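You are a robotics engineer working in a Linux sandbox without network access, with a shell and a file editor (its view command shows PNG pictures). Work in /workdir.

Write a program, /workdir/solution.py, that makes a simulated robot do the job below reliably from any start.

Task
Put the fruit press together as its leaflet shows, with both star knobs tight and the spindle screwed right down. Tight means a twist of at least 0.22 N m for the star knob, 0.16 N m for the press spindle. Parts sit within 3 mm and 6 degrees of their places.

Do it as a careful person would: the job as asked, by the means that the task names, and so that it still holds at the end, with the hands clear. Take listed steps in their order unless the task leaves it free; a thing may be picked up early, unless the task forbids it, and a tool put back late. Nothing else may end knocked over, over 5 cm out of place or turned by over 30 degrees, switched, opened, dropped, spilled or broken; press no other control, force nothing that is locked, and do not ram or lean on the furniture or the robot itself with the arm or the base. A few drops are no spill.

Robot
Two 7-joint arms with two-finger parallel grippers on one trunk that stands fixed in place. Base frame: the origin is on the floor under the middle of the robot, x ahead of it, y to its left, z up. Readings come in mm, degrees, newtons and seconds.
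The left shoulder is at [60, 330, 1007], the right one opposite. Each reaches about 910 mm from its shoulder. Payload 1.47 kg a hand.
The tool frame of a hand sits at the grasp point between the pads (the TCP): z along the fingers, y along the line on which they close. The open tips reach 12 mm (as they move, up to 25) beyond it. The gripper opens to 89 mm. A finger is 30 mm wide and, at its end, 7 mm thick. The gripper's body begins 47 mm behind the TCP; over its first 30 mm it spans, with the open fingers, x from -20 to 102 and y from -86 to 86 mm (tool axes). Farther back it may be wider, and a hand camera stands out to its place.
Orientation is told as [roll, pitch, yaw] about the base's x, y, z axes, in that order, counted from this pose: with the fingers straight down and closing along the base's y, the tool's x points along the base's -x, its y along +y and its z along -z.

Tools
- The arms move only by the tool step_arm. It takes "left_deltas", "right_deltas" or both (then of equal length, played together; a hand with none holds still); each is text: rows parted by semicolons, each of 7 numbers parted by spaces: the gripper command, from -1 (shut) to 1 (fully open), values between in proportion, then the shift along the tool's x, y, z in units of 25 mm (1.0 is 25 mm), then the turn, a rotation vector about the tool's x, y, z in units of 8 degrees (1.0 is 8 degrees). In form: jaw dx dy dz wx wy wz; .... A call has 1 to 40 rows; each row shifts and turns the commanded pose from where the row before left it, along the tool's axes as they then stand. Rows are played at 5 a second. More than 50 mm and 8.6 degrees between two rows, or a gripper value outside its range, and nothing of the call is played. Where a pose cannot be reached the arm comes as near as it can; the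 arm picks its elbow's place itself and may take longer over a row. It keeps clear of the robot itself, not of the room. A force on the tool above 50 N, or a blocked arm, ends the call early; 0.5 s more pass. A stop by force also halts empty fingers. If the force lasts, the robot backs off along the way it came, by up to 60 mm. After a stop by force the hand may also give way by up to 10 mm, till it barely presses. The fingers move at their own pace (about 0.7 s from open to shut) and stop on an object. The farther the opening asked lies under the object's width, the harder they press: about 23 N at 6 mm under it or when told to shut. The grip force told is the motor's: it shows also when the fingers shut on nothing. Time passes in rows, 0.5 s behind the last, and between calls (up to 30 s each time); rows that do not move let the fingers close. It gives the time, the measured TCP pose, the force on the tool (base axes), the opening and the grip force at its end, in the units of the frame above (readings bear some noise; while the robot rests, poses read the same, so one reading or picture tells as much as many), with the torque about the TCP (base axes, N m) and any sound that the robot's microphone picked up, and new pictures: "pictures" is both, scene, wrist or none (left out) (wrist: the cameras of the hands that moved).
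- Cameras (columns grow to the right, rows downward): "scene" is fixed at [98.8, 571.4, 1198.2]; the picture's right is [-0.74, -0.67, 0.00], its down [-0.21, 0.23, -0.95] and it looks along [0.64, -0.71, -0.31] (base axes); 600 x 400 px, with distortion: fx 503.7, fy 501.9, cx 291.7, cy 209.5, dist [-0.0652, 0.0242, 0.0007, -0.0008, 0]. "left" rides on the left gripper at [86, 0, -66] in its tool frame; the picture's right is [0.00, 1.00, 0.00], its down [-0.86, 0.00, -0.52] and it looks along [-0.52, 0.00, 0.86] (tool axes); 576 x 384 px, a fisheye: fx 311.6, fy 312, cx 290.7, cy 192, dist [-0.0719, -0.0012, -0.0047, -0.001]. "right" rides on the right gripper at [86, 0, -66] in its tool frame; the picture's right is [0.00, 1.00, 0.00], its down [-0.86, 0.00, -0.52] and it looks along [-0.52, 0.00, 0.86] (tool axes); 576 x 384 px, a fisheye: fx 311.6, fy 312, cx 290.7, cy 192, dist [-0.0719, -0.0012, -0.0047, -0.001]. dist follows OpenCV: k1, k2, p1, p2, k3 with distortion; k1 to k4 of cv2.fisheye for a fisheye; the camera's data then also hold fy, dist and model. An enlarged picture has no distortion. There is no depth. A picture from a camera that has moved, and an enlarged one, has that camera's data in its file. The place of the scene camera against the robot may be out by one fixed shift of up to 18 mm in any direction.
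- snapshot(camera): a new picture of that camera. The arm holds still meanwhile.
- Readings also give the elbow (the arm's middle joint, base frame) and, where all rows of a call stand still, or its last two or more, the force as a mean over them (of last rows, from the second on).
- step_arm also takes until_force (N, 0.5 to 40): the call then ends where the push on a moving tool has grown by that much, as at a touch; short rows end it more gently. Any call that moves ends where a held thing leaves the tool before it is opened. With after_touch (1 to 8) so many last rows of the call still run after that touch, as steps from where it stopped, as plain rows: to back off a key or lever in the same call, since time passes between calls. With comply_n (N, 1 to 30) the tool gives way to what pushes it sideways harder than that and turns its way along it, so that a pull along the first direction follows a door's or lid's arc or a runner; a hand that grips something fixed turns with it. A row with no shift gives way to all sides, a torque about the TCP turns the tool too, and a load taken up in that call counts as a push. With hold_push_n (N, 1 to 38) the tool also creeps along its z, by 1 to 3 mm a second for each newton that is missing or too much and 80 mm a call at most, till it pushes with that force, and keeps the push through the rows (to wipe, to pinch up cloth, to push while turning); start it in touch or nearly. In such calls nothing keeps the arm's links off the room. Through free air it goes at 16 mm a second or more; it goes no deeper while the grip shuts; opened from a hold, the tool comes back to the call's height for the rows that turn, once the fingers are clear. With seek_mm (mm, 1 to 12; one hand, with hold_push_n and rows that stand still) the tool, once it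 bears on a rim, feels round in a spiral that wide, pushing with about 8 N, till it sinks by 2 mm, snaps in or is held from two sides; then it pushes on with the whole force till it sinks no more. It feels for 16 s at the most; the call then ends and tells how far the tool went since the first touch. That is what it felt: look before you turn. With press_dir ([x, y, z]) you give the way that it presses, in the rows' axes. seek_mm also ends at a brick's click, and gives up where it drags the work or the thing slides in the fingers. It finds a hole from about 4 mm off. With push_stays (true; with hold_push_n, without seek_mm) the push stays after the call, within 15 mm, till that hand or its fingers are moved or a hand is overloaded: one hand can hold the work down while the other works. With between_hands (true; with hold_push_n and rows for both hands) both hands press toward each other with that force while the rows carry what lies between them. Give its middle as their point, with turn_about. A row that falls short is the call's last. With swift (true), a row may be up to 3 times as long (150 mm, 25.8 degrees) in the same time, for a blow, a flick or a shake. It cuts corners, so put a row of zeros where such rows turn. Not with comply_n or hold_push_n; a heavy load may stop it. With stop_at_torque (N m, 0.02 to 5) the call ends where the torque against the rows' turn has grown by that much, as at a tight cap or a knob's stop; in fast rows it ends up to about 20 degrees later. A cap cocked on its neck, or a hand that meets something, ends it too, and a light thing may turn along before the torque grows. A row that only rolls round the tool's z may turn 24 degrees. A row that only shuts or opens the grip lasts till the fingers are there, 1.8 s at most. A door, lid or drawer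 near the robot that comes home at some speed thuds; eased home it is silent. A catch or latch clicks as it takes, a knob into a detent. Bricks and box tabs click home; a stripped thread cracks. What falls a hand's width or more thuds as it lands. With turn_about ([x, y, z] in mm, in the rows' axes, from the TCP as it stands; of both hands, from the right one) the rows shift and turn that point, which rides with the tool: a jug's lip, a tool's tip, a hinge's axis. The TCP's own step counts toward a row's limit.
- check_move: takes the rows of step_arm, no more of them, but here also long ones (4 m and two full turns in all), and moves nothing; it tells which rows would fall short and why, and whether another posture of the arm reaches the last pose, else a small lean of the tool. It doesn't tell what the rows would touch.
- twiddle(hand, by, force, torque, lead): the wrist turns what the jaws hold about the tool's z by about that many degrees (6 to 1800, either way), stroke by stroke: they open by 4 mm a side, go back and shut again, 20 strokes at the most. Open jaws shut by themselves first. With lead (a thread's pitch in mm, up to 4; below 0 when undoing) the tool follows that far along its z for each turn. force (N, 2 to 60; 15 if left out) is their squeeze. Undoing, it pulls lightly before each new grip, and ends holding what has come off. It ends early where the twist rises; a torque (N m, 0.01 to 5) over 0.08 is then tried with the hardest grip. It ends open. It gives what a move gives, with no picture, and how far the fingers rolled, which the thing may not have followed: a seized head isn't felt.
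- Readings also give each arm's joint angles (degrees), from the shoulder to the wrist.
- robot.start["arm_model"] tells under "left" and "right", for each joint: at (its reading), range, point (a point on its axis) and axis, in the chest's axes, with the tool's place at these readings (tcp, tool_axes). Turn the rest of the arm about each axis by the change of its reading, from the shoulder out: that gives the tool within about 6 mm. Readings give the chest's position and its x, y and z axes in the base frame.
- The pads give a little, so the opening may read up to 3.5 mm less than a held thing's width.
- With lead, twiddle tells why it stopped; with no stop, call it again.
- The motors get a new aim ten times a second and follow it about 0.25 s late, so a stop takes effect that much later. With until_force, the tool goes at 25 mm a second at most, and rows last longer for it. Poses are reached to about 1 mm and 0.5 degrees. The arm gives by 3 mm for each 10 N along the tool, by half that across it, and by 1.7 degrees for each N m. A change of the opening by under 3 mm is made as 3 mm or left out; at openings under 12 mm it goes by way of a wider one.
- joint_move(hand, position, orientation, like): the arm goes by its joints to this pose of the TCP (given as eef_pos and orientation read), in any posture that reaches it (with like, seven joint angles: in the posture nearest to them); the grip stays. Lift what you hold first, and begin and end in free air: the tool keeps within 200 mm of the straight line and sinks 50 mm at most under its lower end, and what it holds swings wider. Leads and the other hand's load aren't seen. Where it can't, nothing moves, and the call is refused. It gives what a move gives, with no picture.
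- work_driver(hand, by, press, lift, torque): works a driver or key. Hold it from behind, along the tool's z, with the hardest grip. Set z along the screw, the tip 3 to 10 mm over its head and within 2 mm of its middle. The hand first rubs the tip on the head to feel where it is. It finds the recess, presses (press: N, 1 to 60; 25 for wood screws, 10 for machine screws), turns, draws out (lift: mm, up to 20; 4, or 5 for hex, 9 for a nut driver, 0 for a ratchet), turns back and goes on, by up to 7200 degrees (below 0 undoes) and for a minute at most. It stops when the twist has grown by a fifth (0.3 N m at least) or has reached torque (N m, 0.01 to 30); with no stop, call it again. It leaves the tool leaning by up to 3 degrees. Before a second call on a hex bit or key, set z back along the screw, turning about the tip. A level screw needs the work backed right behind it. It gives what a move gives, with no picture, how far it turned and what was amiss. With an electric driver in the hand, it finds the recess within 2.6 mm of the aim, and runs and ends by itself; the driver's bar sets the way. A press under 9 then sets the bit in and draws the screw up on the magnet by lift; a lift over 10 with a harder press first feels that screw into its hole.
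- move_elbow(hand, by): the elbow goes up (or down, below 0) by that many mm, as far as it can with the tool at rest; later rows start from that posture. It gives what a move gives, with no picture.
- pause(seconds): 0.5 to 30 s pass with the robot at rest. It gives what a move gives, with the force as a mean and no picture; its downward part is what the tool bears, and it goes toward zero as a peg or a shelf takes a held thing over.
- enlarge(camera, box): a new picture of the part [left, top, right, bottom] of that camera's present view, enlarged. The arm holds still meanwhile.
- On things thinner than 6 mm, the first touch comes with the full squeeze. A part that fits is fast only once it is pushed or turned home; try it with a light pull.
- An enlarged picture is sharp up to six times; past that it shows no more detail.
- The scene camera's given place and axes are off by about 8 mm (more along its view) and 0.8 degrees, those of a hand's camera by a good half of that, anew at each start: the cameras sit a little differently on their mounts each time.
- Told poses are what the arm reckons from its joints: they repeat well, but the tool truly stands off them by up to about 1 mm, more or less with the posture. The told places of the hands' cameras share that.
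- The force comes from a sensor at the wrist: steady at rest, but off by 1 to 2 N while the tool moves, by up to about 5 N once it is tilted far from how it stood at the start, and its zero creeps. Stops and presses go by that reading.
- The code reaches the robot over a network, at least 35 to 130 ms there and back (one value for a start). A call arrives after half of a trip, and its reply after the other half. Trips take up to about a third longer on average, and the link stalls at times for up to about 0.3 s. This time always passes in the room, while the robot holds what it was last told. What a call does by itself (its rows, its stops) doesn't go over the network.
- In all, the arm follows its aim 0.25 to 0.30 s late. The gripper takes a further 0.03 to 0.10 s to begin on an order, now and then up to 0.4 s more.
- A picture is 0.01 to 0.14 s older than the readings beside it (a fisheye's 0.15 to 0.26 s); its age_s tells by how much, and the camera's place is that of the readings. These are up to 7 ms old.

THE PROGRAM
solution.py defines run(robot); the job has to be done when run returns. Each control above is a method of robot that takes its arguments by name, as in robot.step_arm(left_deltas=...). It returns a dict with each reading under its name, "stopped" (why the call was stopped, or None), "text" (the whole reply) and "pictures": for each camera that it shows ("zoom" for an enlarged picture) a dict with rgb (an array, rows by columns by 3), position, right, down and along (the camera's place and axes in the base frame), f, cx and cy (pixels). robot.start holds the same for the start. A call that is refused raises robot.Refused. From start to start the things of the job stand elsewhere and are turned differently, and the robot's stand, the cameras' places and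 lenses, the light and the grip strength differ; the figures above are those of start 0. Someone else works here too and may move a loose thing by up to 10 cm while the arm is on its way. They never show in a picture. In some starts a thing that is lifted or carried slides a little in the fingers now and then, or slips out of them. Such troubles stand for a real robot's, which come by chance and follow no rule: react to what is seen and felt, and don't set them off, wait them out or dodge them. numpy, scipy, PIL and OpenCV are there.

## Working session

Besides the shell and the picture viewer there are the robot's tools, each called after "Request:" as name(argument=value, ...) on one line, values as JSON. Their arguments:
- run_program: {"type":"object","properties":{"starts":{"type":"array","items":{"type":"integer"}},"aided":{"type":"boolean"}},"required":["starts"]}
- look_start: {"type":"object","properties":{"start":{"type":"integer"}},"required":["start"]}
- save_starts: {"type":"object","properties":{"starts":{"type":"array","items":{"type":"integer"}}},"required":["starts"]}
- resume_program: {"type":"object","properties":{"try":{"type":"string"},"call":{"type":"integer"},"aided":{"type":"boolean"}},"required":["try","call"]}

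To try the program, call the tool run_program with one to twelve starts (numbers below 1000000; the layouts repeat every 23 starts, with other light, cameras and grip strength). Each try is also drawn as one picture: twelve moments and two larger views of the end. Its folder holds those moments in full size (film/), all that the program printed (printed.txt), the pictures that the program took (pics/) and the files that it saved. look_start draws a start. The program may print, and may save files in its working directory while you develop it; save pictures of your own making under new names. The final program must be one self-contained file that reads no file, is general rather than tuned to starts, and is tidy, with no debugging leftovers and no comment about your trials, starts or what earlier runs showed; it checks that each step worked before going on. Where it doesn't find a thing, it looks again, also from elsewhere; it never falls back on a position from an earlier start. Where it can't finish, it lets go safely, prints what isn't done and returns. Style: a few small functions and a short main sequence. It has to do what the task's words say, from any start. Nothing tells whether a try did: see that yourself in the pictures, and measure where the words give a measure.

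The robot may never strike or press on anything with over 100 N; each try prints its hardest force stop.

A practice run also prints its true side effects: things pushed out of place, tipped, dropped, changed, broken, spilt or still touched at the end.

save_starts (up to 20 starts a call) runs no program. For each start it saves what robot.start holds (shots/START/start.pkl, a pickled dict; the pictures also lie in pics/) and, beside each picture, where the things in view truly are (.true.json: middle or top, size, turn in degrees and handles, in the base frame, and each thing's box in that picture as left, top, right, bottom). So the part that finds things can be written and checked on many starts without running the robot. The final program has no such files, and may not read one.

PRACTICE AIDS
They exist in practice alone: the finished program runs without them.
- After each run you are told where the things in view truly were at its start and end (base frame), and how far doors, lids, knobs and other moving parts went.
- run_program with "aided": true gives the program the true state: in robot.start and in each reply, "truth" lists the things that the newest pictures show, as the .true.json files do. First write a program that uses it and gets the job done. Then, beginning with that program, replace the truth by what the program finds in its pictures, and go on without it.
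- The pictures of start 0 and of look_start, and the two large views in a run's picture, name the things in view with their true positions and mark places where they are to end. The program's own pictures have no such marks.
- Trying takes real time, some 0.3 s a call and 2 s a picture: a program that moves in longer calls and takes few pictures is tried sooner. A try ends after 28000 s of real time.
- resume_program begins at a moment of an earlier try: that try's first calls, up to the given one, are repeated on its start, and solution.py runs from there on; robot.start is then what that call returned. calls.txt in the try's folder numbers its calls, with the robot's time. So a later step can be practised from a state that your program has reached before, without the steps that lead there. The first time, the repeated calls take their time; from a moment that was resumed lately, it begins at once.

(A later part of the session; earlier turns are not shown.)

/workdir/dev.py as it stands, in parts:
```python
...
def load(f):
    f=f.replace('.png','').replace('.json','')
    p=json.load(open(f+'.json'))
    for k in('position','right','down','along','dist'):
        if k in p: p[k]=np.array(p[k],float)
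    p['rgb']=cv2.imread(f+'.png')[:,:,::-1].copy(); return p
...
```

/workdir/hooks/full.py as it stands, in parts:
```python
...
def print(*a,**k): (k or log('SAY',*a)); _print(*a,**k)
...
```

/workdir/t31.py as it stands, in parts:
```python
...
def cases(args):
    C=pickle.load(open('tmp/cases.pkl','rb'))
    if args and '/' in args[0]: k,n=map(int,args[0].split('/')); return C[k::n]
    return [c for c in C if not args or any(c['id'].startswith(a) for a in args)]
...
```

```bash
cd /workdir && cat src/6_handle.py; ls hooks* 2>/dev/null; cat build.py
```

```text
# ---------------------------------------------------------------- taking and fitting a part

def let_go(arm, grip):
    """Opens the fingers and takes the hand clear."""
    arm.load = None
    arm.set_opening(grip.opening)
    back, above = way_out(arm.pose, grip)
    arm.travel(line(arm.pose, back, 10) + line(back, above, 14))


def seen_at(bench, arm, thing, spans):
    """The thing's pose as a close picture shows it within the spans."""
    match = fit([arm.picture(thing.middle, thing.shape.radius + 12)], thing, spans, bench.things)
    if match.score < 0.45:
        thing.in_doubt = True
        raise Trouble(f"the {thing.shape.name} is not where it was")
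    return match.pose


def take(bench, leg):
    """Takes hold of the leg's thing, where a last picture shows it, and lifts it."""
    arm, grip, thing = leg.arm, leg.grip, leg.take.thing
    thing.pose = leg.take.pose
    bench.move(arm, way_out(thing.pose @ grip.pose, grip)[-1], grip.opening)
    with suppress(*[Trouble] * thing.astray):
        thing.pose = seen_at(bench, arm, thing, (4, 4, 0, 0, 0, yaw_span(thing, 5)))
    tool = thing.pose @ grip.pose
    if bench.clearance(arm, tool, grip.opening, thing) < 0.3:
        raise Trouble(f"no room for the fingers at the {thing.shape.name}")
    back, above = way_out(tool, grip)
    thing.in_doubt = True
    arm.travel(line(arm.pose, above) + line(above, raised(back, 40), 10))
    if arm.feel([back, tool], 6):
        arm.travel([raised(arm.pose, 1.5)])
    offset = step_between(tool, arm.pose) * (1, 0, 1, 0, 1, 0)
    if norm(offset[:3]) < 5:
        arm.set_opening(0)
    if abs(arm.width + 1 - grip.width) > 4 or norm(offset[:3]) >= 5:
        let_go(arm, grip)
        raise Trouble(f"the {thing.shape.name} was missed")
    arm.load, arm.grip, thing.in_doubt, thing.fitted = thing, grip.pose @ nudge(offset), False, False
    arm.travel(line(arm.pose, raised(arm.pose, 25), 8))


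def gauge_load(bench, arm, spans):
    """Measures how the load sits in the fingers."""
    match = fit([arm.picture(arm.load.middle, arm.load.shape.radius + 15)], arm.load, spans, bench.things, arm.pose)
    if match.score > 0.45:
        arm.load.pose, arm.grip = match.pose, inv(match.pose) @ arm.pose


def sighted(bench, arm, goal):
    """The correction that a picture from here makes to the goal's place."""
    if not goal.host:
        return np.eye(4)
    match = fit([arm.picture(goal.pose[:3, 3], 150)], goal.host, (2.5, 2.5, 0, 0, 0, 0.6), bench.things)
    return match.pose @ inv(goal.host.pose) if match.score > 0.6 else np.eye(4)


def lower_in(arm, goal, seat, gap, seek):
    """Lowers the load to gap above the pose seat, feeling for the opening if it lands beside it; true if it went in."""
    def height():
        return arm.load.pose[2, 3] - seat[2, 3]

    tool = seat @ arm.grip
    arm.travel(line(arm.pose, raised(tool, height())))
    touched = (arm.feel([raised(tool, goal.entry + 7)], 6)
               or arm.feel([raised(tool, goal.entry + 4), raised(tool, gap or -3)], 5, stride=3))
    if touched and goal.entry and height() > gap + 3:
        arm.play([arm.pose], hold_push_n=6, seek_mm=seek, press_dir=(-arm.pose[2, :3]).tolist())
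    return not touched or height() < max(gap + 2, 10)


def thread_takes(arm, goal, hanging):
    """Turns the load clockwise; true if a light pull then shows that its thread holds."""
    axis = arm.load.pose[:3, 3]
    arm.play(arc(raised(arm.pose, -0.5), axis, 0, -goal.swing, 6), stop_at_torque=0.25)
    for _ in range(4):
        arm.play([raised(arm.pose, 2)])
        if hanging - arm.force[2] > 3:
            return True
    return False


def set_down(bench, leg):
    """Carries the load to the leg's goal, lets go of it there and looks that it stays."""
    arm, thing, goal = leg.arm, leg.arm.load, leg.goal
    seat = raised(leg.put.pose, -leg.put.gap)
    first = (4, 0.8, 4, 3, 6, 2) if thing.astray else (1.5, 0.8, 1, 1, 1.5, 1)
    for spans, seek in ((first, 4), ((8, 0.8, 12, 1, 12, 1), 6), ((3, 0.8, 3, 1, 3, 1), 9)):
        bench.move(arm, raised(leg.put.pose, goal.hover) @ arm.grip)
        gauge_load(bench, arm, spans)
        hanging = arm.force[2]
        if (lower_in(arm, goal, sighted(bench, arm, goal) @ seat, leg.put.gap, seek)
                and (not goal.swing or thread_takes(arm, goal, hanging))):
            break
        arm.travel(line(arm.pose, raised(arm.pose, leg.put.pose[2, 3] + goal.hover - thing.pose[2, 3]), 10))
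    else:
        bench.bad_spots += [] if goal.host else [seat[:3, 3]]
        raise Trouble(f"the {thing.shape.name} does not go in")
    thing.pose = seat @ turn("z", bearing((inv(seat) @ thing.pose)[:, 0]) if goal.swing else 0)
    thing.astray = True
    let_go(arm, leg.grip)
    seen_at(bench, arm, thing, (3, 3, 6, 1.5, 1.5, yaw_span(thing, 4)))


def is_at(thing, goal):
    """Whether a thing sits at the goal, however it is turned about its own axis."""
    return (norm(thing.middle - moved(goal.pose, thing.shape.middle)) < 4
            and abs(thing.pose[:3, 2] @ goal.pose[:3, 2]) > cos(5))


def recover(bench, leg):
    """Puts down what is left in the hand after a mishap, and looks for all things whose place is in doubt."""
    if leg and leg.arm.load:
        set_down(bench, bench.stowing(leg))
    for thing in [thing for thing in bench.things if thing.in_doubt]:
        bench.things.remove(thing)
        if arm := bench.active:
            way = line(arm.pose, raised(arm.pose, np.clip(bench.table + 270 - arm.pose[2, 3], 0, 140)), 20)
            arm.play([pose for pose in way if np.isfinite(arm.strain(pose))])
        search(bench, thing.shape, thing.middle)


def shove_free(bench, thing, shove):
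    """Shoves a thing that cannot be gripped where it lies."""
    arm = shove.arm
    bench.move(arm, raised(shove.tool, HOVER), 0)
    thing.in_doubt = True
    touched = arm.feel([raised(shove.tool, 8), raised(shove.tool, -5 * shove.presses)], 3)
    if shove.presses and touched:
        arm.play(line(arm.pose, shift(*shove.stroke) @ arm.pose, 6), hold_push_n=4, press_dir=(-arm.pose[2, :3]).tolist())
    else:
        arm.feel([shift(*shove.stroke + UP) @ arm.pose], 10)
    arm.travel(line(arm.pose, raised(arm.pose, HOVER), 14))
    raise Trouble(f"the {thing.shape.name} had to be shoved into the open")


def next_leg(bench, shape, goal, failures):
    """The next leg for a part of this shape, or for what hems it in, or None.

    Strays come first; one that cannot be gripped waits for the others, unless it lies on the base.
    """
    def first(legs):
        return next(filter(None, legs), None)

    def freeing(thing):
        return bench.clearing(thing, failures) or (shove := bench.shoving(thing)) and shove_free(bench, thing, shove)

    strays, others = ([thing for thing in bench.all(shape) if thing.astray == astray] for astray in (True, False))
    urgent = [thing for thing in strays if norm((thing.middle - bench.all(BASE)[0].middle)[:2]) < 100]
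    return (first(bench.plan([thing], goal, failures) or freeing(thing) for thing in urgent)
            or first(bench.plan(things, goal, failures) for things in [[thing] for thing in strays] + [others] if things)
            or first(map(freeing, strays + others)))


def put_in(bench, shape, goal):
    """Gets a part of this shape into the goal, whatever befalls it on the way, and returns it."""
    leg, failures = None, []
    for _ in range(24):
        try:
            recover(bench, leg)
            if not bench.all(shape) and not search(bench, shape, goal.pose[:3, 3]):
                break
            for thing in bench.all(shape):
                if is_at(thing, goal):
                    thing.fitted = True
                    return thing
            leg = next_leg(bench, shape, goal, failures)
            if not leg:
                break
            take(bench, leg)
            set_down(bench, leg)
        except Trouble as trouble:
            print("Trying again, as", trouble)
            failures += [leg] if leg else []
    raise Trouble(f"a {shape.name} could not be {'brought to its place' if bench.all(shape) else 'found'}")


# ---------------------------------------------------------------- tightening

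KNOB_PITCH, KNOB_TWIST = 1.5, 0.32
SPINDLE_PITCH, SPINDLE_TWIST, CRANK_RADIUS = 4, 0.25, 39
# The shut fingers beside the spindle's hub, with their tips below its bar.
CRANKS = [grip_at((0, 0, BAR_HEIGHT), 0, lean, 15 * cos(lean) + 13.5 * np.tan(np.radians(lean)), 17, 0, 0)
          for lean in (15, 20, 25, 30, 35)]


def widest_stroke(bench, knob):
    """The arm, grip and tool pose for the widest stroke that can be made on a knob, and that stroke."""
    stances, grips = [Stance(0, knob.pose @ spin, knob) for spin in KNOB.spins], GRIPS[KNOB][:20:2]
    for sweep in (144, 108, 72, 36):
        efforts = bench.efforts(grips, stances, Goal(None, knob.pose, swing=sweep))
        choices = [(stance.cost + grip.cost, arm, grip, stance.pose @ grip.pose)
                   for (arm, grip), effort in zip(itertools.product(bench.arms, grips), efforts)
                   for stance in [bench.best_clear(arm, grip, stances, effort, sweep)] if stance.cost < 8]
        if choices:
            return (*min(choices, key=lambda choice: choice[0])[1:], sweep)
    raise Trouble("a star knob is out of reach")


def tighten_knob(bench, knob):
    """Screws a knob down stroke by stroke until it takes the twist."""
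    arm, grip, tool, sweep = widest_stroke(bench, knob)
    axis, seat = knob.pose[:3, 3], bench.table + BEAM_TOP
    full = 360 * (axis[2] - seat) / KNOB_PITCH
    bench.move(arm, raised(tool, HOVER), grip.opening)
    arm.feel([tool], 6)
    rest = arm.twist(axis)
    for turned in range(0, int(full) + 1500, sweep):
        start = raised(tool, -KNOB_PITCH * min(turned + sweep / 2, full) / 360)
        back = wrapped(heading_of(start) - heading_of(arm.aim) - sweep / 2) + sweep / 2
        arm.travel(arc(start, axis, -back, 0, 22), strained=True, swift=True)
        arm.set_opening(0)
        if arm.play(arc(start, axis, 0, -sweep, 8), strained=True, stop_at_torque=0.2):
            for _ in range(10):
                if arm.twist(axis) - rest > KNOB_TWIST:
                    knob.pose = raised(knob.pose, seat - axis[2])
                    let_go(arm, grip)
                    if turned + sweep < full - 600:
                        raise Trouble("a star knob jams above the crossbeam")
                    return
                arm.play([swung(arm.pose, axis, -2)])
        arm.set_opening(grip.opening)
    let_go(arm, grip)
    raise Trouble("a star knob does not come tight")


def crank_stance(bench, spindle):
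    """The arm, and its tool pose on the spindle's axis, that best go round the spindle."""
    drop, choices = bench.table + NUT_TOP - HUB_FOOT - spindle.pose[2, 3], []
    for arm, grip, heading in itertools.product(bench.arms, CRANKS, range(-90, 91, 15)):
        tool = shift(*spindle.pose[:3, 3]) @ turn("z", heading) @ grip.pose
        tools = np.array([shift(x, y, z) @ tool for x, y, _ in circle(CRANK_RADIUS, 0, 8) for z in (drop, HOVER)])
        choices.append((arm.strain(tools).max() + grip.cost, arm, tool, tools[::2]))
    for cost, arm, tool, tools in sorted(choices, key=lambda choice: choice[0]):
        if np.isfinite(cost) and all(bench.clearance(arm, pose, 0, spindle) > 3 for pose in tools):
            return arm, tool
    raise Trouble("the spindle is out of reach")


def tighten_spindle(bench, spindle):
    """Cranks the spindle down by its bar, slowly toward the end, until it takes the twist."""
    arm, tool = crank_stance(bench, spindle)
    axis, start = spindle.pose[:3, 3], bearing(spindle.pose[:, 0]) + 90
    travel = axis[2] - (bench.table + NUT_TOP - HUB_FOOT)

    def crank(angle):
        drop = min(travel, SPINDLE_PITCH * angle / 360)
        return shift(CRANK_RADIUS * cos(start - angle), CRANK_RADIUS * cos(start - angle - 90), -drop) @ tool

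    def takes_twist(angle):
        arm.travel([crank(angle - 10)])
        rest = arm.twist(axis)
        for step in np.arange(0, 36, 1.5):
            arm.play([crank(angle + step)], strained=True)
            if arm.twist(axis) - rest > SPINDLE_TWIST:
                arm.travel([crank(angle + step - 10), crank(angle + step - 20)])
                return True
        return False

    bench.move(arm, raised(crank(0), HOVER), 0)
    arm.feel([crank(0)], 6)
    turned, full, tight = 0, 360 * travel / SPINDLE_PITCH, False
    while turned < full + 900 and not tight:
        stride = 6 if turned < full - 300 else 1.8
        stopped = arm.play([crank(turned + stride * i) for i in range(1, 37)], until_force=4)
        turned += wrapped(start - bearing(arm.aim[:3, 3] - tool[:3, 3]) - turned - 120) + 120
        tight = stopped and takes_twist(turned)
    arm.travel(line(arm.pose, raised(arm.pose, HOVER), 14))
    if not tight or turned < full - 270:
        raise Trouble("the spindle does not come right down and tight")
    spindle.pose = raised(spindle.pose, -travel)
collect.py
drop.py
full.py
spy.py
survey.py
import sys,glob
src=''.join(open(f).read() for f in sorted(glob.glob('/workdir/src/*.py')))
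open('/workdir/core.py','w').write(src)
for h in sys.argv[1:]:
    src+='\n\n'+open(f'/workdir/hooks/{h}.py').read()
open('/workdir/solution.py','w').write(src)
```

```bash
cd /workdir && cat hooks/spy.py hooks/full.py hooks/drop.py; cat ev.sh jl.sh lg.sh; ls -d runs/* tries/* 2>/dev/null | tail -12; ls
```

```text
import pickle, time, os, sys, traceback, json
SHAPES={s.name:s for s in(BASE,STAVE,RACK,HOOP,PLATE,SLEEVE,BEAM,KNOB,SPINDLE,STAND,LEAFLET)}
LOGF=None; FITS=[]; CALL=[0]; PICS={}
def log(*a):
    global LOGF
    if LOGF is None: LOGF=open('log.txt','w')
    print('[%d]'%CALL[0],*a,file=LOGF,flush=True)
def r1(v,n=1): return '['+' '.join('%.*f'%(n,x) for x in np.ravel(v))+']'
class Spy:
    def __init__(s,r): s.r=r; s.start=r.start; s.Refused=r.Refused; s.last=r.start
    def __getattr__(s,n):
        def f(**k):
            CALL[0]+=1
            try: r=getattr(s.r,n)(**k)
            except s.r.Refused as e: log('REFUSED',n,e); CALL[0]-=1; raise
            if 'left_eef_pos' in r: s.last=r
            if n=='enlarge': r['pictures']['zoom']['call']=CALL[0]; s.truth=r.get('truth')
            elif n in('step_arm','joint_move','pause','twiddle'):
                for side in('left','right'):
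                    if side+'_deltas' in k or k.get('hand')==side:
                        known=('time','chest','left_','right_','left joints','right joints')
                        extra=[l for l in r['text'].split('\n') if not l.startswith(known) and not l.startswith('truth')]
                        log('   ',side[0],'t%.0f'%r['time'],len(k.get(side+'_deltas','').split(';')),{a:b for a,b in k.items() if 'deltas' not in a and n=='step_arm' and a!='press_dir'} or '',r1(r[side+'_eef_pos']),r1(r[side+'_orientation']),'F',r1(r[side+'_wrist_force']),'T',r1(r[side+'_wrist_torque'],2),'w',r[side+'_width'],'j',r1(r[side+'_joint angles'],0),*extra)
            return r
        return f
_View=View.__init__
def _vi(s,picture,arm): _View(s,picture,arm); s.call=picture.get('call'); s.width=arm.width; s.tool=arm.pose
View.__init__=_vi
def dumpthings(things): return [(t.shape.name,t.pose,t.fitted) for t in things]
_fit=fit
def fit(views,thing,spans,others=(),frame=None):
    t=time.time(); m=_fit(views,thing,spans,others,frame); F=shift(*thing.middle) if frame is None else frame
    step=step_between(F,m.pose@inv(thing.pose)@F)
    if len(views)==1 or m.score>.4: log('  fit',thing.shape.name,'pics',views[0].call,len(views),'at',r1(m.pose[:3,3]),'step',r1(step),'of',r1(spans,0),'score %.2f share %.2f'%(m.score,m.share),'%.1fs'%(time.time()-t))
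    FITS.append(dict(views=[(v.call,v.arm.side,v.tool,v.width,v.arm.mount) for v in views],shape=thing.shape.name,before=thing.pose,after=m.pose,spans=spans,frame=frame,others=dumpthings(o for o in others if o is not thing),score=m.score,share=m.share))
    return m
def save(bench,name=None):
    pickle.dump(dict(things=dumpthings(bench.things),table=bench.table,call=CALL[0],active=bench.active and bench.active.side,
        arms={a.side:dict(mount=a.mount,opening=a.opening,shoulder=a.shoulder,lens=a.lens if name else None) for a in bench.arms}),open(name or 'state_%d.pkl'%CALL[0],'wb'))
    pickle.dump(FITS,open('fits.pkl','wb'))
def inventory(bench):
    return ' '.join('%s(%.0f,%.0f|%.0f%s)'%(t.shape.name[-5:],*t.pose[:2,3],bearing(t.pose[:,0]),'L'*int(not is_upright(t.pose))) for t in bench.things if t.shape is not STAVE)
def tooldesc(arm,t): return '(%.0f %.0f %.0f) lean%.0f h%.0f %s'%(*t[:3,3],angle_between(t[:3,2],-UP),bearing(t[:3,2]),'' if t[2,0]>=0 else 'CAMLOW')
def desc(p):
    g=p.grip
    return '%s %s g%d w%d take %s c%.1f | put %s c%.1f gap%d %s'%(p.take.thing.shape.name,p.arm.side[0],([x is g for x in GRIPS[p.take.thing.shape]]+[True]).index(True),g.width,tooldesc(p.arm,p.take.pose@g.pose),p.take.cost%40,tooldesc(p.arm,p.put.pose@g.pose),p.put.cost,p.put.gap,'' if p.goal.host else 'STATION up%.0f'%abs(p.goal.pose[2,2]))
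_take=take
def take(bench,leg):
    save(bench); log('TAKE',desc(leg)); return _take(bench,leg)
_print=print
def print(*a,**k): (k or log('SAY',*a)); _print(*a,**k)
_put_in=put_in
def put_in(bench,shape,goal):
    for t in bench.all(shape,True):
        if norm(t.pose[:2,3]-goal.pose[:2,3])<5: return t
    log('PUT_IN',shape.name,r1(goal.pose[:3,3]),'real %.0f'%(time.time()-T0))
    t=_put_in(bench,shape,goal); save(bench); log('DONE',shape.name); return t
_fit2=fit
def fit(views,thing,spans,others=(),frame=None):
    m=_fit2(views,thing,spans,others,frame); tr=getattr(views[0].arm.robot,'truth',None)
    if tr and len(views)==1:
        c=moved(m.pose,thing.shape.middle); n=[t for t in tr if thing.shape.name.split()[-1] in t['name']]
        if n:
            t=min(n,key=lambda t:norm(c-t['centre'])); log('      truth-fit',r1(t['centre']-c),'tilt',t['tilt'],'vs %.1f'%angle_between(m.pose[:3,2],UP),'yaw %.1f'%wrapped(t['yaw']-bearing(m.pose[:,0]),180))
    return m
_tw=Arm.twist
def twist(s,axis):
    v=_tw(s,axis); log('      twist %.3f'%v); return v
Arm.twist=twist
T0=time.time()
def restore(robot,path):
    W=pickle.load(open(path,'rb')); s0=pickle.load(open('/workdir/shots/0/start.pkl','rb')); W0=pickle.load(open(os.path.join(os.path.dirname(path),'world.pkl'),'rb'))
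    robot.start=dict(robot.start,arm_model=s0['arm_model'],pictures={k:W0['arms'][k]['lens'] for k in('left','right')})
    bench=Bench(robot); bench.table=W['table']; CALL[0]=W['call']
    for n,p,f in W['things']: t=Thing(SHAPES[n],p); t.fitted=f; bench.things.append(t)
    for a in bench.arms:
        a.mount=W['arms'][a.side]['mount']; a.opening=W['arms'][a.side]['opening']
        if a.side==W['active']: bench.active=a
    return bench
_run=run; _gb=get_bearings; _Bench=Bench; CFG={}
def run(robot):
    global Bench,get_bearings
    robot=Spy(robot); cfg=json.load(open('/workdir/tmp/cfg.json')) if os.path.exists('/workdir/tmp/cfg.json') else {}
    bench=restore(robot,cfg['state']) if robot.start['time']>0 else _Bench(robot)
    Bench=lambda r:bench
    def gb(b):
        if not b.things: _gb(b)
        log(inventory(b)); log('table',b.table,[r1(step_between(np.eye(4),a.mount),2) for a in b.arms]); save(b,'world.pkl')
    get_bearings=gb
    key=['%d,%d'%tuple(t['centre'][:2]) for t in robot.start.get('truth',[]) if 'hoop' in t['name']]
    CFG.update(cfg); CFG.update(cfg.get(key[0] if key else '',{})); CFG['bench']=bench
    STEPS[:]=[s for s in STEPS if s[0] not in CFG.get('skip',[])]
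    try: _run(robot)
    except Exception as e: log(traceback.format_exc()); _print('FAIL',repr(e))
    import resource; save(bench); log('END real %.0f'%(time.time()-T0),'rss',resource.getrusage(0).ru_maxrss>>10,'cpu %.0f'%time.process_time())
# record searches
SEARCHES=[]; TRUTHS=[]
def recs(views): return [(v.call,v.arm.side,v.tool,v.width,v.arm.mount) for v in views]
def stray_truth(bench,shape,truths):
    c={tuple(t['centre']):t for t in truths if shape.name.split()[-1] in t['name'] and all(norm(o.middle-t['centre'])>7 for o in bench.things if o.shape is shape)}
    return list(c.values())
_picture=Arm.picture
def picture(s,point,radius):
    v=_picture(s,point,radius); TRUTHS.extend(getattr(s.robot,'truth',None) or []); return v
Arm.picture=picture
_guesses=guesses
def guesses(bench,views,shape,area,apart):
    g=_guesses(bench,views,shape,area,apart); tr=stray_truth(bench,shape,TRUTHS)
    SEARCHES.append(dict(shape=shape.name,views=recs(views),area=area,things=dumpthings(bench.things),table=bench.table,truth=tr)); pickle.dump(SEARCHES,open('searches.pkl','wb'))
    log('GUESS',len(SEARCHES)-1,shape.name,*['%.2f%s'%(s,r1(moved(p@r,shape.middle),0)) for s,p,r in g[:3]]); return g
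_examine=examine
def examine(bench,shape,point):
    s,t=_examine(bench,shape,point); log('EXAMINED %.2f'%s,t and r1(t.middle)+' up '+r1(t.pose[2,:3],2)); return s,t
_search=search
def search(bench,shape,near):
    TRUTHS.clear(); known=[t for t in bench.things]; log('SEARCH',shape.name); r=_search(bench,shape,near); keep=bench.things; bench.things=known
    log('FOUND' if r else 'NOT FOUND','truth',*[(t['centre'],t['tilt'],t['yaw']) for t in stray_truth(bench,shape,TRUTHS)]); bench.things=keep; save(bench); return r
_plan=Bench.plan
def plan(s,things,goal,failures):
    t=time.time()
    if CFG.get('dragfirst') and things[0].astray and CFG.pop('fresh',0): log('REFUSING PLAN'); return None
    leg=_plan(s,things,goal,failures)
    for th in things:
        if th.astray and (not leg or leg.take.thing is not th): log('NO PLAN for',th.shape.name,r1(th.middle,0)); save(s)
    log('  planned in %.1fs'%(time.time()-t)); return leg
Bench.plan=plan
_shove=shove_free
def shove_free(bench,thing,shove):
    log('DRAG','press' if shove.presses else 'push',thing.shape.name,'from',r1(thing.middle),'by',r1(shove.stroke),shove.arm.side,tooldesc(shove.arm,shove.tool)); _shove(bench,thing,shove)
_clearing=Bench.clearing
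def clearing(s,thing,failures):
    t=time.time(); leg=_clearing(s,thing,failures); log('CLEARING',leg and leg.take.thing.shape.name+r1(leg.take.thing.middle,0),'%.0fs'%(time.time()-t)); return leg
Bench.clearing=clearing
# forced drops; cfg: drop={shape word: chance}, each, limit, seed
DROP=[None]; CASES=[]; RNG=[None]
_getattr=Spy.__getattr__
def _ga(s,n):
    f=_getattr(s,n)
    if n!='step_arm': return f
    def g(**k):
        side=[x for x in k if x.endswith('deltas')][0]; rows=k[side].split(';')
        if DROP[0] is None or len(rows)<6 or len(k)>1: return f(**k)
        rng=RNG[0]; DROP[0]=None; i=int(rng.integers(3,min(len(rows)-2,CFG.get('late',16)))); jaw=min(1,(s.last[side.replace('deltas','width')]+CFG.get('gap',7))/44.45-1)
        rows=rows[:i]+['%.3f '%jaw+r.split(' ',1)[1] for r in rows[i:i+3]]+['%.3f 0 0 0 0 0 0'%jaw]*3
        CFG['fresh']=1; log('FORCED DROP row',i); f(**{side:';'.join(rows)}); f(**{side:'%.3f 0 0 -1.6 0 0 0'%jaw}); r=f(**{side:'-1 0 0 0 0 0 0'}); r['stopped']='the held thing left the tool'; return r
    return g
Spy.__getattr__=_ga
_set_down=set_down; COUNT={}
def set_down(bench,leg):
    if RNG[0] is None: RNG[0]=np.random.default_rng(int(abs(bench.things[3].pose[0,3])*1000)+CFG.get('seed',0))
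    th=leg.arm.load; chance=CFG.get('drop',{}).get(th.shape.name.split()[-1],0); key=(th.shape.name,len(bench.all(th.shape,True)))
    DROP[0]=True if not th.astray and RNG[0].random()<chance and COUNT.get(key,0)<CFG.get('each',1) else None
    COUNT[key]=COUNT.get(key,0)+(DROP[0] is not None)
    try: return _set_down(bench,leg)
    finally: DROP[0]=None
_put_in2=put_in
def put_in(bench,shape,goal):
    if time.time()-T0>CFG.get('limit',1e9): raise RuntimeError('time')
    return _put_in2(bench,shape,goal)
def tolerant(name,step):
    def f(bench,base):
        try: step(bench,base)
        except Trouble as e: log('STEP FAILED',name,e); _print('STEP FAILED',name,e)
    return name,f
STEPS[:]=[tolerant(*s) for s in STEPS]
_tk=tighten_knob
def tighten_knob(bench,knob):
    if not CFG.get('loose'): _tk(bench,knob)
_ts=tighten_spindle
def tighten_spindle(bench,sp):
    if not CFG.get('loose'): _ts(bench,sp)
#!/bin/bash
echo "== $1"; awk -v a=${2:-0} -v b=${3:-99999} '{n=substr($1,2)+0; if(n>=a && n<=b) print}' runs/$1/log.txt | grep -E "SAY|EXAMINED|FOUND|DRAG|CLEARING|NO PLAN|FAILED|END|left the tool|FORCED" | sed -E 's/Trying again, as //; s/ F \[.*//; s/([0-9])\.[0-9]([] ,)])/\1\2/g; s/ +/ /g; s/ out of the fingers//' | grep -v "to be shoved" | awk '{k=$0; sub(/^[^ ]* /,"",k); if(k!=p) print; p=k}' | cut -c1-170
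jl () 
{ 
    awk -v a=$2 -v b=$3 '{n=substr($1,2)+0; if(n>=a && n<=b && ($2=="l"||$2=="r"||$2=="SAY"||$2=="TAKE"||$2=="REFUSED"||$2=="FORCED"||$2=="DRAG"||$2=="EXAMINED"||$2=="FOUND")) print}' runs/$1/log.txt | sed -E 's/ F \[[^]]*\] T \[[^]]*\]//; s/ +/ /g; s/ of \[[^]]*\]//; s/\.[0-9]//g; s/hand out of reach, approached as far as the arm can//; s/\(1 is at the shoulder\)//' | cut -c1-${4:-220}
}
jl "$@"
#!/bin/bash
# lg.sh run from to : log lines between calls, joints cut
awk -v a=${2:-37} -v b=${3:-99999} '{n=substr($1,2)+0; if($1 !~ /^\[/) n=last; last=n; if(n>=a && n<=b) print}' runs/$1/log.txt | sed -E 's/ j \[[^]]*\]//; s/ +/ /g; s/ of \[[^]]*\]//; s/ [0-9.]+s$//' | cut -c1-${4:-230}
runs/018_start5
runs/018_start7
runs/018_start8
runs/018_start9
runs/019_start0
runs/019_start1
runs/019_start17
runs/019_start3
runs/019_start4
runs/019_start6
runs/019_start8
runs/019_start9
ba.py
ba_base.py
ba_f.py
ba_knob.py
ba_parts.py
base0.py
base1.py
build.py
cal1.py
cal2.py
cal3.py
cases.py
cfg.py
core.py
data.py
dev.py
ed.py
ev.sh
hooks
jl.sh
lg.sh
mk_searches.py
mont.py
pics
runs
rv.py
shots
smoke.py
solution.py
src
st.py
start0
sv.py
sv2.py
t1.py
t10.py
t11.py
t12.py
t13.py
t14.py
t15.py
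t16.py
t17.py
t18.py
t19.py
t2.py
t20.py
t21.py
t22.py
t23.py
t24.py
t25.py
t26.py
t27.py
t28.py
t29.py
t3.py
t30.py
t31.py
t32.py
t33.py
t34.py
t35.py
t36.py
t37.py
t38.py
t39.py
t4.py
t40.py
t41.py
t42.py
t5.py
t6.py
t7.py
t8.py
t9.py
t_fit.py
tmp
```

```bash
cd /workdir && ./ev.sh 019_start17 | cut -c1-170 | tail -60
```

```text
[953] NO PLAN for spindle [586 -457 751]
[953] CLEARING None 0s
[953] DRAG press spindle from [586 -457 750] by [-115 31 0] right (631 -475 792) lean8 h-14 
[994] EXAMINED 0.82 [558 -451 753] up [0.15 0.99 -0.03]
[994] FOUND truth
[994] NO PLAN for spindle [559 -451 754]
[994] CLEARING None 0s
[994] DRAG press spindle from [558 -451 753] by [-100 0 0] right (596 -464 792) lean8 h-14 
[1027] EXAMINED 0.84 [525 -450 753] up [0.13 0.99 -0.02]
[1027] FOUND truth
[1027] NO PLAN for spindle [526 -450 754]
[1027] CLEARING None 0s
[1027] DRAG press spindle from [525 -450 753] by [36 135 0] right (556 -471 792) lean8 h-16 
[1072] EXAMINED 0.79 [556 -342 753] up [-0.24 0.97 -0.03]
[1072] FOUND truth
[1072] NO PLAN for spindle [557 -342 753]
[1072] CLEARING None 0s
[1072] DRAG push spindle from [556 -342 753] by [-43 43 0] right (608 -385 767) lean8 h-6 
[1105] EXAMINED 0.81 [521 -303 752] up [-0.21 0.98 -0.01]
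[1105] FOUND truth
[1105] NO PLAN for spindle [522 -303 752]
[1105] CLEARING None 0s
[1105] DRAG push spindle from [521 -303 752] by [16 -59 0] right (526 -278 767) lean8 h6 
[1150] EXAMINED 0.86 [527 -351 752] up [0.15 0.99 0.02]
[1150] FOUND truth
[1150] NO PLAN for spindle [527 -351 753]
[1150] CLEARING None 0s
[1150] DRAG push spindle from [527 -351 752] by [16 59 0] right (524 -422 769) lean8 h-11 
[1189] EXAMINED 0.77 [557 -310 753] up [0.00 1.00 0.00]
[1189] FOUND truth
[1189] NO PLAN for spindle [557 -311 754]
[1189] CLEARING None 0s
[1189] DRAG push spindle from [557 -310 753] by [-16 -59 0] right (575 -284 769) lean8 h5 
[1222] EXAMINED 0.82 [539 -351 752] up [0.18 0.98 -0.01]
[1222] FOUND truth
[1222] NO PLAN for spindle [540 -352 752]
[1222] CLEARING None 0s
[1222] DRAG press spindle from [539 -351 752] by [0 160 0] right (557 -381 791) lean8 h-6 
[1263] EXAMINED 0.85 [544 -346 754] up [-0.24 0.97 -0.05]
[1263] FOUND truth
[1263] NO PLAN for spindle [544 -347 755]
[1263] CLEARING None 0s
[1263] DRAG press spindle from [544 -346 754] by [-60 103 0] right (570 -379 793) lean8 h-5 
[1296] EXAMINED 0.86 [484 -245 753] up [-0.16 0.99 0.02]
[1296] FOUND truth
[1296] NO PLAN for spindle [485 -246 753]
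[1296] CLEARING None 0s
[1296] DRAG push spindle from [484 -245 753] by [53 31 0] left (449 -255 766) lean65 h-5 
[1333] EXAMINED 0.81 [519 -243 752] up [-0.17 0.99 0.02]
[1333] FOUND truth
[1333] NO PLAN for spindle [520 -244 752]
[1333] CLEARING None 0s
[1333] DRAG press spindle from [519 -243 752] by [86 -50 0] right (522 -251 792) lean8 h10 
[1372] EXAMINED 0.86 [520 -244 753] up [-0.17 0.98 -0.04]
[1372] FOUND truth
[1372] NO PLAN for spindle [520 -245 754]
[1372] CLEARING None 0s
[1372] DRAG push spindle from [520 -244 753] by [36 -36 0] right (497 -224 769) lean50 h-37 
[1376] STEP FAILED spindle a spindle could not be brought to its place
[1382] END real 6456 rss 432 cpu 572
```

```bash
cd /workdir && ./ev.sh 019_start8 | cut -c1-150; ./ev.sh 019_start9 | cut -c1-150; ./ev.sh 019_start17 0 920 | cut -c1-150
```

```text
== 019_start8
[180] FORCED DROP row 4
[183] SAY the stave slipped
[218] EXAMINED 1.02 [639 167 770] up [1.00 0.00 0.00]
[218] FOUND truth ([640, 168, 772], 90, -168)
[291] FORCED DROP row 9
[294] SAY the stave slipped
[323] EXAMINED 0.96 [662 158 797] up [0.00 0.00 1.00]
[323] FOUND truth ([663, 159, 796], 0, -120)
[348] FORCED DROP row 17
[351] SAY the stave slipped
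[386] EXAMINED 1.00 [657 96 766] up [0.00 1.00 0.00]
[386] FOUND truth ([659, 98, 767], 90, -148)
[425] FORCED DROP row 10
[428] SAY the stave slipped
[457] EXAMINED 0.85 [765 262 745] up [0.15 0.99 0.01]
[457] FOUND truth ([765, 266, 745], 90, -175)
[494] FORCED DROP row 4
[497] SAY the hoop slipped
[532] EXAMINED 0.99 [771 -295 747] up [0.00 0.00 1.00]
[532] FOUND truth ([772, -297, 749], 0, 7)
[555] FORCED DROP row 14
[558] SAY the pressing plate slipped
[587] EXAMINED 0.69 [893 195 771] up [0.00 0.87 -0.48]
[587] FOUND truth ([895, 197, 772], 119, -53)
[644] FORCED DROP row 16
[647] SAY the sleeve slipped
[682] EXAMINED 0.89 [561 -122 772] up [0.00 1.00 0.00]
[682] FOUND truth ([562, -122, 772], 90, -77)
[715] END real 4011 rss 419 cpu 353
== 019_start9
[76] FORCED DROP row 10
[79] SAY the stave slipped
[114] EXAMINED 1.04 [646 140 765] up [0.00 1.00 0.00]
[114] FOUND truth ([647, 140, 765], 90, -49)
[202] FORCED DROP row 19
[205] SAY the stave slipped
[238] EXAMINED 1.03 [572 184 789] up [0.00 0.00 1.00]
[238] FOUND truth ([573, 184, 790], 0, 130)
[297] FORCED DROP row 15
[300] SAY the stave slipped
[329] EXAMINED 0.98 [686 55 812] up [0.00 0.00 1.00]
[329] FOUND truth ([687, 55, 812], 0, -140)
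[403] FORCED DROP row 16
[406] SAY the pressing plate slipped
[437] EXAMINED 0.86 [758 -3 913] up [0.00 0.00 1.00]
[437] FOUND truth ([758, -3, 914], 0, 25)
[476] FORCED DROP row 17
[479] SAY the sleeve slipped
[514] EXAMINED 0.88 [704 122 750] up [0.00 1.00 0.00]
[514] FOUND truth ([705, 123, 750], 90, -87)
[514] NO PLAN for sleeve [705 123 750]
[514] CLEARING None 0s
[514] DRAG press sleeve from [704 122 750] by [100 0 0] left (680 122 790) lean35 h-44 
[547] EXAMINED 0.95 [804 121 750] up [0.00 1.00 0.00]
[547] FOUND truth ([805, 122, 750], 90, -87)
[547] NO PLAN for sleeve [804 122 751]
[547] CLEARING None 0s
[547] DRAG press sleeve from [804 121 750] by [-86 50 0] left (825 118 789) lean20 h-15 
[580] EXAMINED 0.78 [751 149 750] up [0.00 1.00 0.00]
[580] FOUND truth ([752, 148, 750], 90, -88)
[601] FORCED DROP row 12
[604] SAY the crossbeam slipped
[633] EXAMINED 0.78 [675 18 883] up [0.00 0.00 -1.00]
[633] FOUND truth ([675, -52, 885], 0, 90)
[657] SAY the crossbeam was missed
[692] EXAMINED 0.92 [544 -11 754] up [0.00 -0.06 1.00]
[692] FOUND truth ([544, -11, 754], 0, -99)
[708] END real 4290 rss 405 cpu 418
== 019_start17
[44] FORCED DROP row 16
[47] SAY the stave slipped
[76] EXAMINED 0.92 [726 -72 784] up [-0.04 0.97 0.25]
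[76] FOUND truth ([726, -72, 784], 105, 12)
[397] FORCED DROP row 4
[400] SAY the star knob slipped
[435] EXAMINED 0.73 [623 -465 751] up [0.00 0.00 -1.00]
[435] FOUND truth
[470] SAY the star knob is not where it was
[505] EXAMINED 0.89 [725 -219 941] up [0.00 0.00 1.00]
[505] FOUND truth
[505] CLEARING None 0s
[505] DRAG push spindle from [811 -512 751] by [-88 51 0] right (851 -548 769) lean35 h-40 
[544] EXAMINED 0.80 [760 -481 751] up [-0.16 0.99 -0.01]
[544] FOUND truth
[544] NO PLAN for spindle [760 -481 752]
[544] CLEARING None 0s
[544] DRAG push spindle from [760 -481 751] by [-72 0 0] right (823 -480 769) lean20 h-11 
[583] EXAMINED 0.78 [698 -470 752] up [-0.16 0.99 0.05]
[583] FOUND truth
[583] NO PLAN for spindle [699 -470 752]
[583] CLEARING None 0s
[583] DRAG push spindle from [698 -470 752] by [-53 -31 0] right (755 -442 770) lean20 h-9 
[622] EXAMINED 0.76 [657 -502 751] up [0.00 1.00 0.00]
[622] FOUND truth
[622] NO PLAN for spindle [657 -503 752]
[622] CLEARING None 0s
[622] DRAG press spindle from [657 -502 751] by [103 60 0] right (631 -515 784) lean20 h-18 
[655] EXAMINED 0.76 [760 -446 755] up [-0.15 0.99 -0.04]
[655] FOUND truth
[655] NO PLAN for spindle [760 -447 755]
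[655] CLEARING None 0s
[655] DRAG push spindle from [760 -446 755] by [-79 -46 0] right (816 -418 771) lean20 h-7 
[694] EXAMINED 0.77 [698 -504 753] up [-0.19 0.98 -0.04]
[694] FOUND truth
[694] NO PLAN for spindle [698 -504 753]
[694] CLEARING None 0s
[694] DRAG press spindle from [698 -504 753] by [-77 20 0] right (756 -517 792) lean20 h-15 
[729] EXAMINED 0.78 [680 -487 752] up [-0.16 0.99 0.04]
[729] FOUND truth
[729] NO PLAN for spindle [680 -487 752]
[729] CLEARING None 0s
[729] DRAG press spindle from [680 -487 752] by [30 52 0] right (699 -487 794) lean20 h-14 
[768] EXAMINED 0.79 [702 -453 752] up [-0.16 0.99 0.05]
[768] FOUND truth
[768] NO PLAN for spindle [702 -454 752]
[768] CLEARING None 0s
[768] DRAG push spindle from [702 -453 752] by [-0 -42 0] right (723 -387 770) lean20 h-5 
[807] EXAMINED 0.80 [698 -486 752] up [-0.17 0.98 0.04]
[807] FOUND truth
[807] NO PLAN for spindle [698 -487 752]
[807] CLEARING None 0s
[807] DRAG push spindle from [698 -486 752] by [-42 0 0] right (762 -488 770) lean20 h-13 
[842] EXAMINED 0.79 [667 -476 753] up [-0.16 0.99 0.02]
[842] FOUND truth
[842] NO PLAN for spindle [667 -477 753]
[842] CLEARING None 0s
[842] DRAG push spindle from [667 -476 753] by [-59 -16 0] right (728 -462 770) lean20 h-11 
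[877] EXAMINED 0.82 [620 -502 752] up [-0.19 0.98 0.01]
[877] FOUND truth
[877] NO PLAN for spindle [620 -503 753]
[877] CLEARING None 0s
[877] DRAG press spindle from [620 -502 752] by [-115 31 0] right (659 -505 792) lean8 h-16 
[918] EXAMINED 0.81 [620 -502 750] up [-0.17 0.98 0.06]
[918] FOUND truth
[918] NO PLAN for spindle [621 -503 751]
[918] CLEARING None 0s
[918] DRAG push spindle from [620 -502 750] by [-62 36 0] right (684 -537 767) lean8 h-18 
```

```bash
cd /workdir && cat cases.py t31.py t32.py t33.py t38.py; python cases.py | tail -3
```

```text
"""real fallen cases -> tmp/cases.pkl"""
from rv import *
import re,os
C=[]
for f in sorted(glob.glob('runs/016_*/cases.pkl')):
    for i,c in enumerate(pickle.load(open(f,'rb'))):
        if c.get('pose') is not None: C.append(dict(id=f.split('/')[1].replace('_start','.')+':%d'%i,things=c['things'],table=c['table'],shape=c['shape'],pose=c['pose']))
for f in sorted(glob.glob('runs/01[7-9]_*/log.txt')+glob.glob('runs/0[2-9]*/log.txt')):
    run=os.path.dirname(f)
    for l in open(f):
        m=re.match(r'\[(\d+)\] FOUND truth(.*)',l)
        if m and os.path.exists(run+'/state_%s.pkl'%m.group(1)):
            W=pickle.load(open(run+'/state_%s.pkl'%m.group(1),'rb')); n,p,_=W['things'][-1]; mid=moved(p,SHAPES[n].middle)
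            tr=[np.array(t[0]) for t in eval('['+m.group(2).strip().replace(') (','),(')+']')]
            if n=='hoop' and '017' in run or mid[0]<480 or mid[0]>930 or (n=='stave' and not any(norm(t-mid)<8 for t in tr)): continue
            C.append(dict(id=run[5:].replace('_start','.')+':'+m.group(1),things=W['things'][:-1],table=W['table'],shape=n,pose=p))
pickle.dump(C,open('tmp/cases.pkl','wb')); print(len(C))
"""planner on all real cases"""
from t13 import *
import rv
def case_bench(c):
    b=rv.bench_of(c); th=Thing(rv.SHAPES[c['shape']],c['pose']); th.astray=True
    b.things=[t for t in b.things if not(t.shape is STAVE and not t.fitted and abs(t.pose[2,2])<.9)]+[th]
    G=[g for g in goals(b) if g[1] is th.shape and not any(norm(t.pose[:2,3]-g[2].pose[:2,3])<5 for t in b.all(th.shape,True))]
    return b,th,G[0][2]
def cases(args):
    C=pickle.load(open('tmp/cases.pkl','rb'))
    if args and '/' in args[0]: k,n=map(int,args[0].split('/')); return C[k::n]
    return [c for c in C if not args or any(c['id'].startswith(a) for a in args)]
def where(b,th): return '%s (%.0f %.0f %.0f) up%s h%.0f n%d'%(th.shape.name[-5:],*(th.middle-(0,b.all(BASE)[0].pose[1,3],740)),np.abs(th.pose[2,:3]).round(1),bearing(th.pose[:,2]),len(b.all(STAVE,True)))
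if __name__=='__main__':
  for c in cases(sys.argv[1:]):
    b,th,g=case_bench(c); t=time.time(); p=b.plan([th],g,[]); s='ok %s c%.1f %s'%(p.arm.side[0],p.take.cost,'direct' if p.goal is g else '') if p else 'NONE'
    if not p:
        b.things=[t for t in b.things if t is th or t.shape not in GRIPS]; s+=' bare: %s'%bool(b.plan([th],g,[]))
    print(c['id'],where(b,th),s,'%.0fs'%(time.time()-t),flush=True)
"""top views of cases"""
from t31 import *
def draw(b,th,size=300,scale=0.8,extra=()):
    im=np.full((size,size,3),235,np.uint8); c=th.middle
    def px(p): return np.column_stack([size/2-(p[:,1]-c[1])*scale,size/2-(p[:,0]-c[0])*scale]).astype(np.int32)
    S=[(moved(t.pose,s.corners),t) for t in list(b.things)+list(extra) for s in t.shape.solids if s.hard]
    for p,t in sorted(S,key=lambda a:a[0][:,2].max()):
        g=int(np.clip(220-1.3*(p[:,2].max()-740),40,220)); col=(0,0,255) if t is th else (0,200,0) if t in extra else (g,g,g) if t.shape not in GRIPS else (g,g,60)
        h=cv2.convexHull(px(p)); cv2.fillConvexPoly(im,h,col); cv2.polylines(im,[h],True,(0,0,0),1)
    cv2.rectangle(im,(0,0),(size-1,size-1),(0,0,0)); return im
if __name__=='__main__':
    ims=[]
    for c in cases(sys.argv[1:]):
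        b,th,g=case_bench(c); im=draw(b,th); cv2.putText(im,c['id']+' x%.0f y%.0f'%tuple(th.middle[:2]),(3,12),0,.4,(0,0,200)); ims.append(im); print(c['id'],where(b,th))
    ims+=[ims[0]*0]*(-len(ims)%3); cv2.imwrite('tmp/f.png',np.vstack([np.hstack(ims[i:i+3]) for i in range(0,len(ims),3)]))
"""what the program would do on the hard cases"""
from t32 import *
ims=[]
for c in cases(sys.argv[1:]):
    b,th,g=case_bench(c); t=time.time(); s=''; extra=[]
    for n in range(9):
        p=b.plan([th],g,[])
        if p: s+=' PLAN%s'%('r' if p.grip.cost>=ROUGH else ''); break
        leg=b.clearing(th,[])
        if leg: o=leg.take.thing; s+=' clear %s%s(%.0f,%.0f)'%(o.shape.name[-5:],'*'*o.fitted,*leg.put.pose[:2,3]); o.pose=leg.put.pose; o.fitted=False; continue
        t1=time.time(); sh=b.shoving(th)
        if not sh: s+=' STUCK'; break
        mv=sh.stroke*.4 if sh.presses else sh.stroke*(1-12/norm(sh.stroke)); s+=' %s(%.0f,%.0f|%.0fs)'%('press' if sh.presses else 'push',*mv[:2],time.time()-t1); th.pose=shift(*mv)@th.pose
        if b.gap(th.pose,th.shape.boxes,0,th)>3: th.pose=raised(th.pose,b.table-th.points[:,2].min())
        if s.count('|')>2: break
    print(c['id'],th.shape.name[-5:],s,'%.0fs'%(time.time()-t),flush=True)
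"""why no plan: python t38.py caseid"""
from t31 import *
for c in cases(sys.argv[1:]):
    b,th,g=case_bench(c); shape=th.shape; print(c['id'],where(b,th),'table %.1f low %.1f'%(b.table,th.points[:,2].min()))
    st=[Stance(0,th.pose@s,th) for s in shape.spins]; E=b.efforts(GRIPS[shape],st,Goal(None,None)); H=list(itertools.product(b.arms,GRIPS[shape])); out=[]
    for h,((arm,grip),e) in enumerate(zip(H,E)):
        for i in np.flatnonzero(np.isfinite(e)): out.append((b.room(arm,grip,st[i],0),e[i],h,i))
    print(' reachable',len(out),'with room',sum(o[0]>1.5 for o in out))
    for r,e,h,i in sorted(out)[::-1][:4]:
        arm,grip=H[h]; T=st[i].pose@grip.pose; print('  room %.1f e%.1f'%(r,e),arm.side[0],'g%d'%(h%len(GRIPS[shape])),tooldesc(arm,T),'roll %.0f'%np.degrees(np.arcsin(T[2,1])))
182
```

```bash
cd /workdir && export OMP_NUM_THREADS=1 OPENBLAS_NUM_THREADS=1; python - <<'E'
import pickle
C=pickle.load(open('tmp/cases.pkl','rb'))
print([c['id'] for c in C if c['shape']=='crossbeam']); print([c['id'] for c in C if c['shape']=='pressing plate']);print([c['id'] for c in C if c['shape']=='spindle'][:12])
E
./ev.sh 019_start0 | cut -c1-140 | grep -n -i -A14 "crossbeam slipped"; ./ev.sh 019_start4 | cut -c1-140 | grep -A14 "crossbeam slipped"; ./ev.sh 019_start3 | cut -c1-140 | tail -12
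```

```text
['016.8:2', '017.11:521', '017.9:418', '018.11:406', '018.12:476', '018.13:358', '018.15:320', '019.0:392', '019.0:454', '019.0:527', '019.3:545', '019.4:620', '019.4:672', '019.9:633', '019.9:692']
['016.1:6', '016.10:0', '016.13:0', '016.2:8', '016.8:0', '017.0:258', '017.9:323', '018.11:78', '018.12:78', '018.13:78', '018.13:114', '019.1:608', '019.4:496', '019.8:587', '019.9:437']
['017.6:533', '018.15:633', '018.15:713', '018.15:799', '018.15:885', '019.17:544', '019.17:583', '019.17:622', '019.17:655', '019.17:694', '019.17:729', '019.17:768']
7:[357] SAY the crossbeam slipped
8-[392] EXAMINED 0.93 [580 -167 753] up [0.00 0.00 1.00]
9-[392] FOUND truth ([580, -167, 754], 0, 87)
10-[398] r t892 5 [582 -155 797] [0 40 87]
11:[398] SAY the crossbeam slipped
12-[399] r t892 8 [582 -155 810] [0 40 87]
13-[440] EXAMINED 0.54 [591 -101 753] up [0.00 0.00 -1.00]
14-[454] EXAMINED 0.95 [589 -169 754] up [0.00 0.00 1.00]
15-[454] FOUND truth ([590, -169, 754], 0, 89)
16-[454] NO PLAN for crossbeam [590 -169 754]
17-[454] CLEARING None 0s
18-[454] DRAG press crossbeam from [589 -169 754] by [-135 36 0] left (607 -179 796) lean20 h-43 
19-[491] EXAMINED 0.46 [821 -177 784] up [0.17 0.83 0.53]
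20-[499] EXAMINED 0.36 [667 -132 876] up [0.00 1.00 0.00]
21-[513] EXAMINED 0.33 [682 -244 945] up [-0.97 0.05 0.25]
22-[527] EXAMINED 0.84 [832 -193 753] up [0.00 0.00 -1.00]
23-[527] FOUND truth ([411, -163, 18], 90, 94)
24-[527] NO PLAN for crossbeam [833 -193 754]
25-[527] CLEARING None 0s
[593] SAY the crossbeam slipped
[620] EXAMINED 0.95 [561 16 756] up [0.00 1.00 0.00]
[620] FOUND truth ([562, 17, 758], 90, -95)
[636] SAY the right arm fell short
[637] SAY the right arm was stopped: stopped in row 7 (right hand): the arm was blocked; the commanded pose is now the measured one
[645] SAY the crossbeam is not where it was
[672] EXAMINED 1.00 [673 66 767] up [0.00 0.00 -1.00]
[672] FOUND truth ([672, 66, 776], 0, 48)
[672] NO PLAN for crossbeam [673 67 767]
[672] CLEARING None 0s
[672] STEP FAILED crossbeam a crossbeam could not be brought to its place
[672] END real 4409 rss 406 cpu 391
[504] SAY the crossbeam slipped
[545] EXAMINED 0.98 [506 -122 753] up [0.00 0.00 1.00]
[545] FOUND truth ([507, -123, 754], 0, -66)
[567] r t1240 27 [539 -309 794] [0 29 -103]
[567] SAY the star knob slipped
[602] EXAMINED 0.79 [544 -330 752] up [0.00 0.00 1.00]
[602] FOUND truth
[630] FORCED DROP row 3
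[633] SAY the star knob slipped
[668] EXAMINED 0.82 [608 -454 752] up [0.00 0.00 1.00]
[668] FOUND truth
[686] END real 4094 rss 402 cpu 413
```

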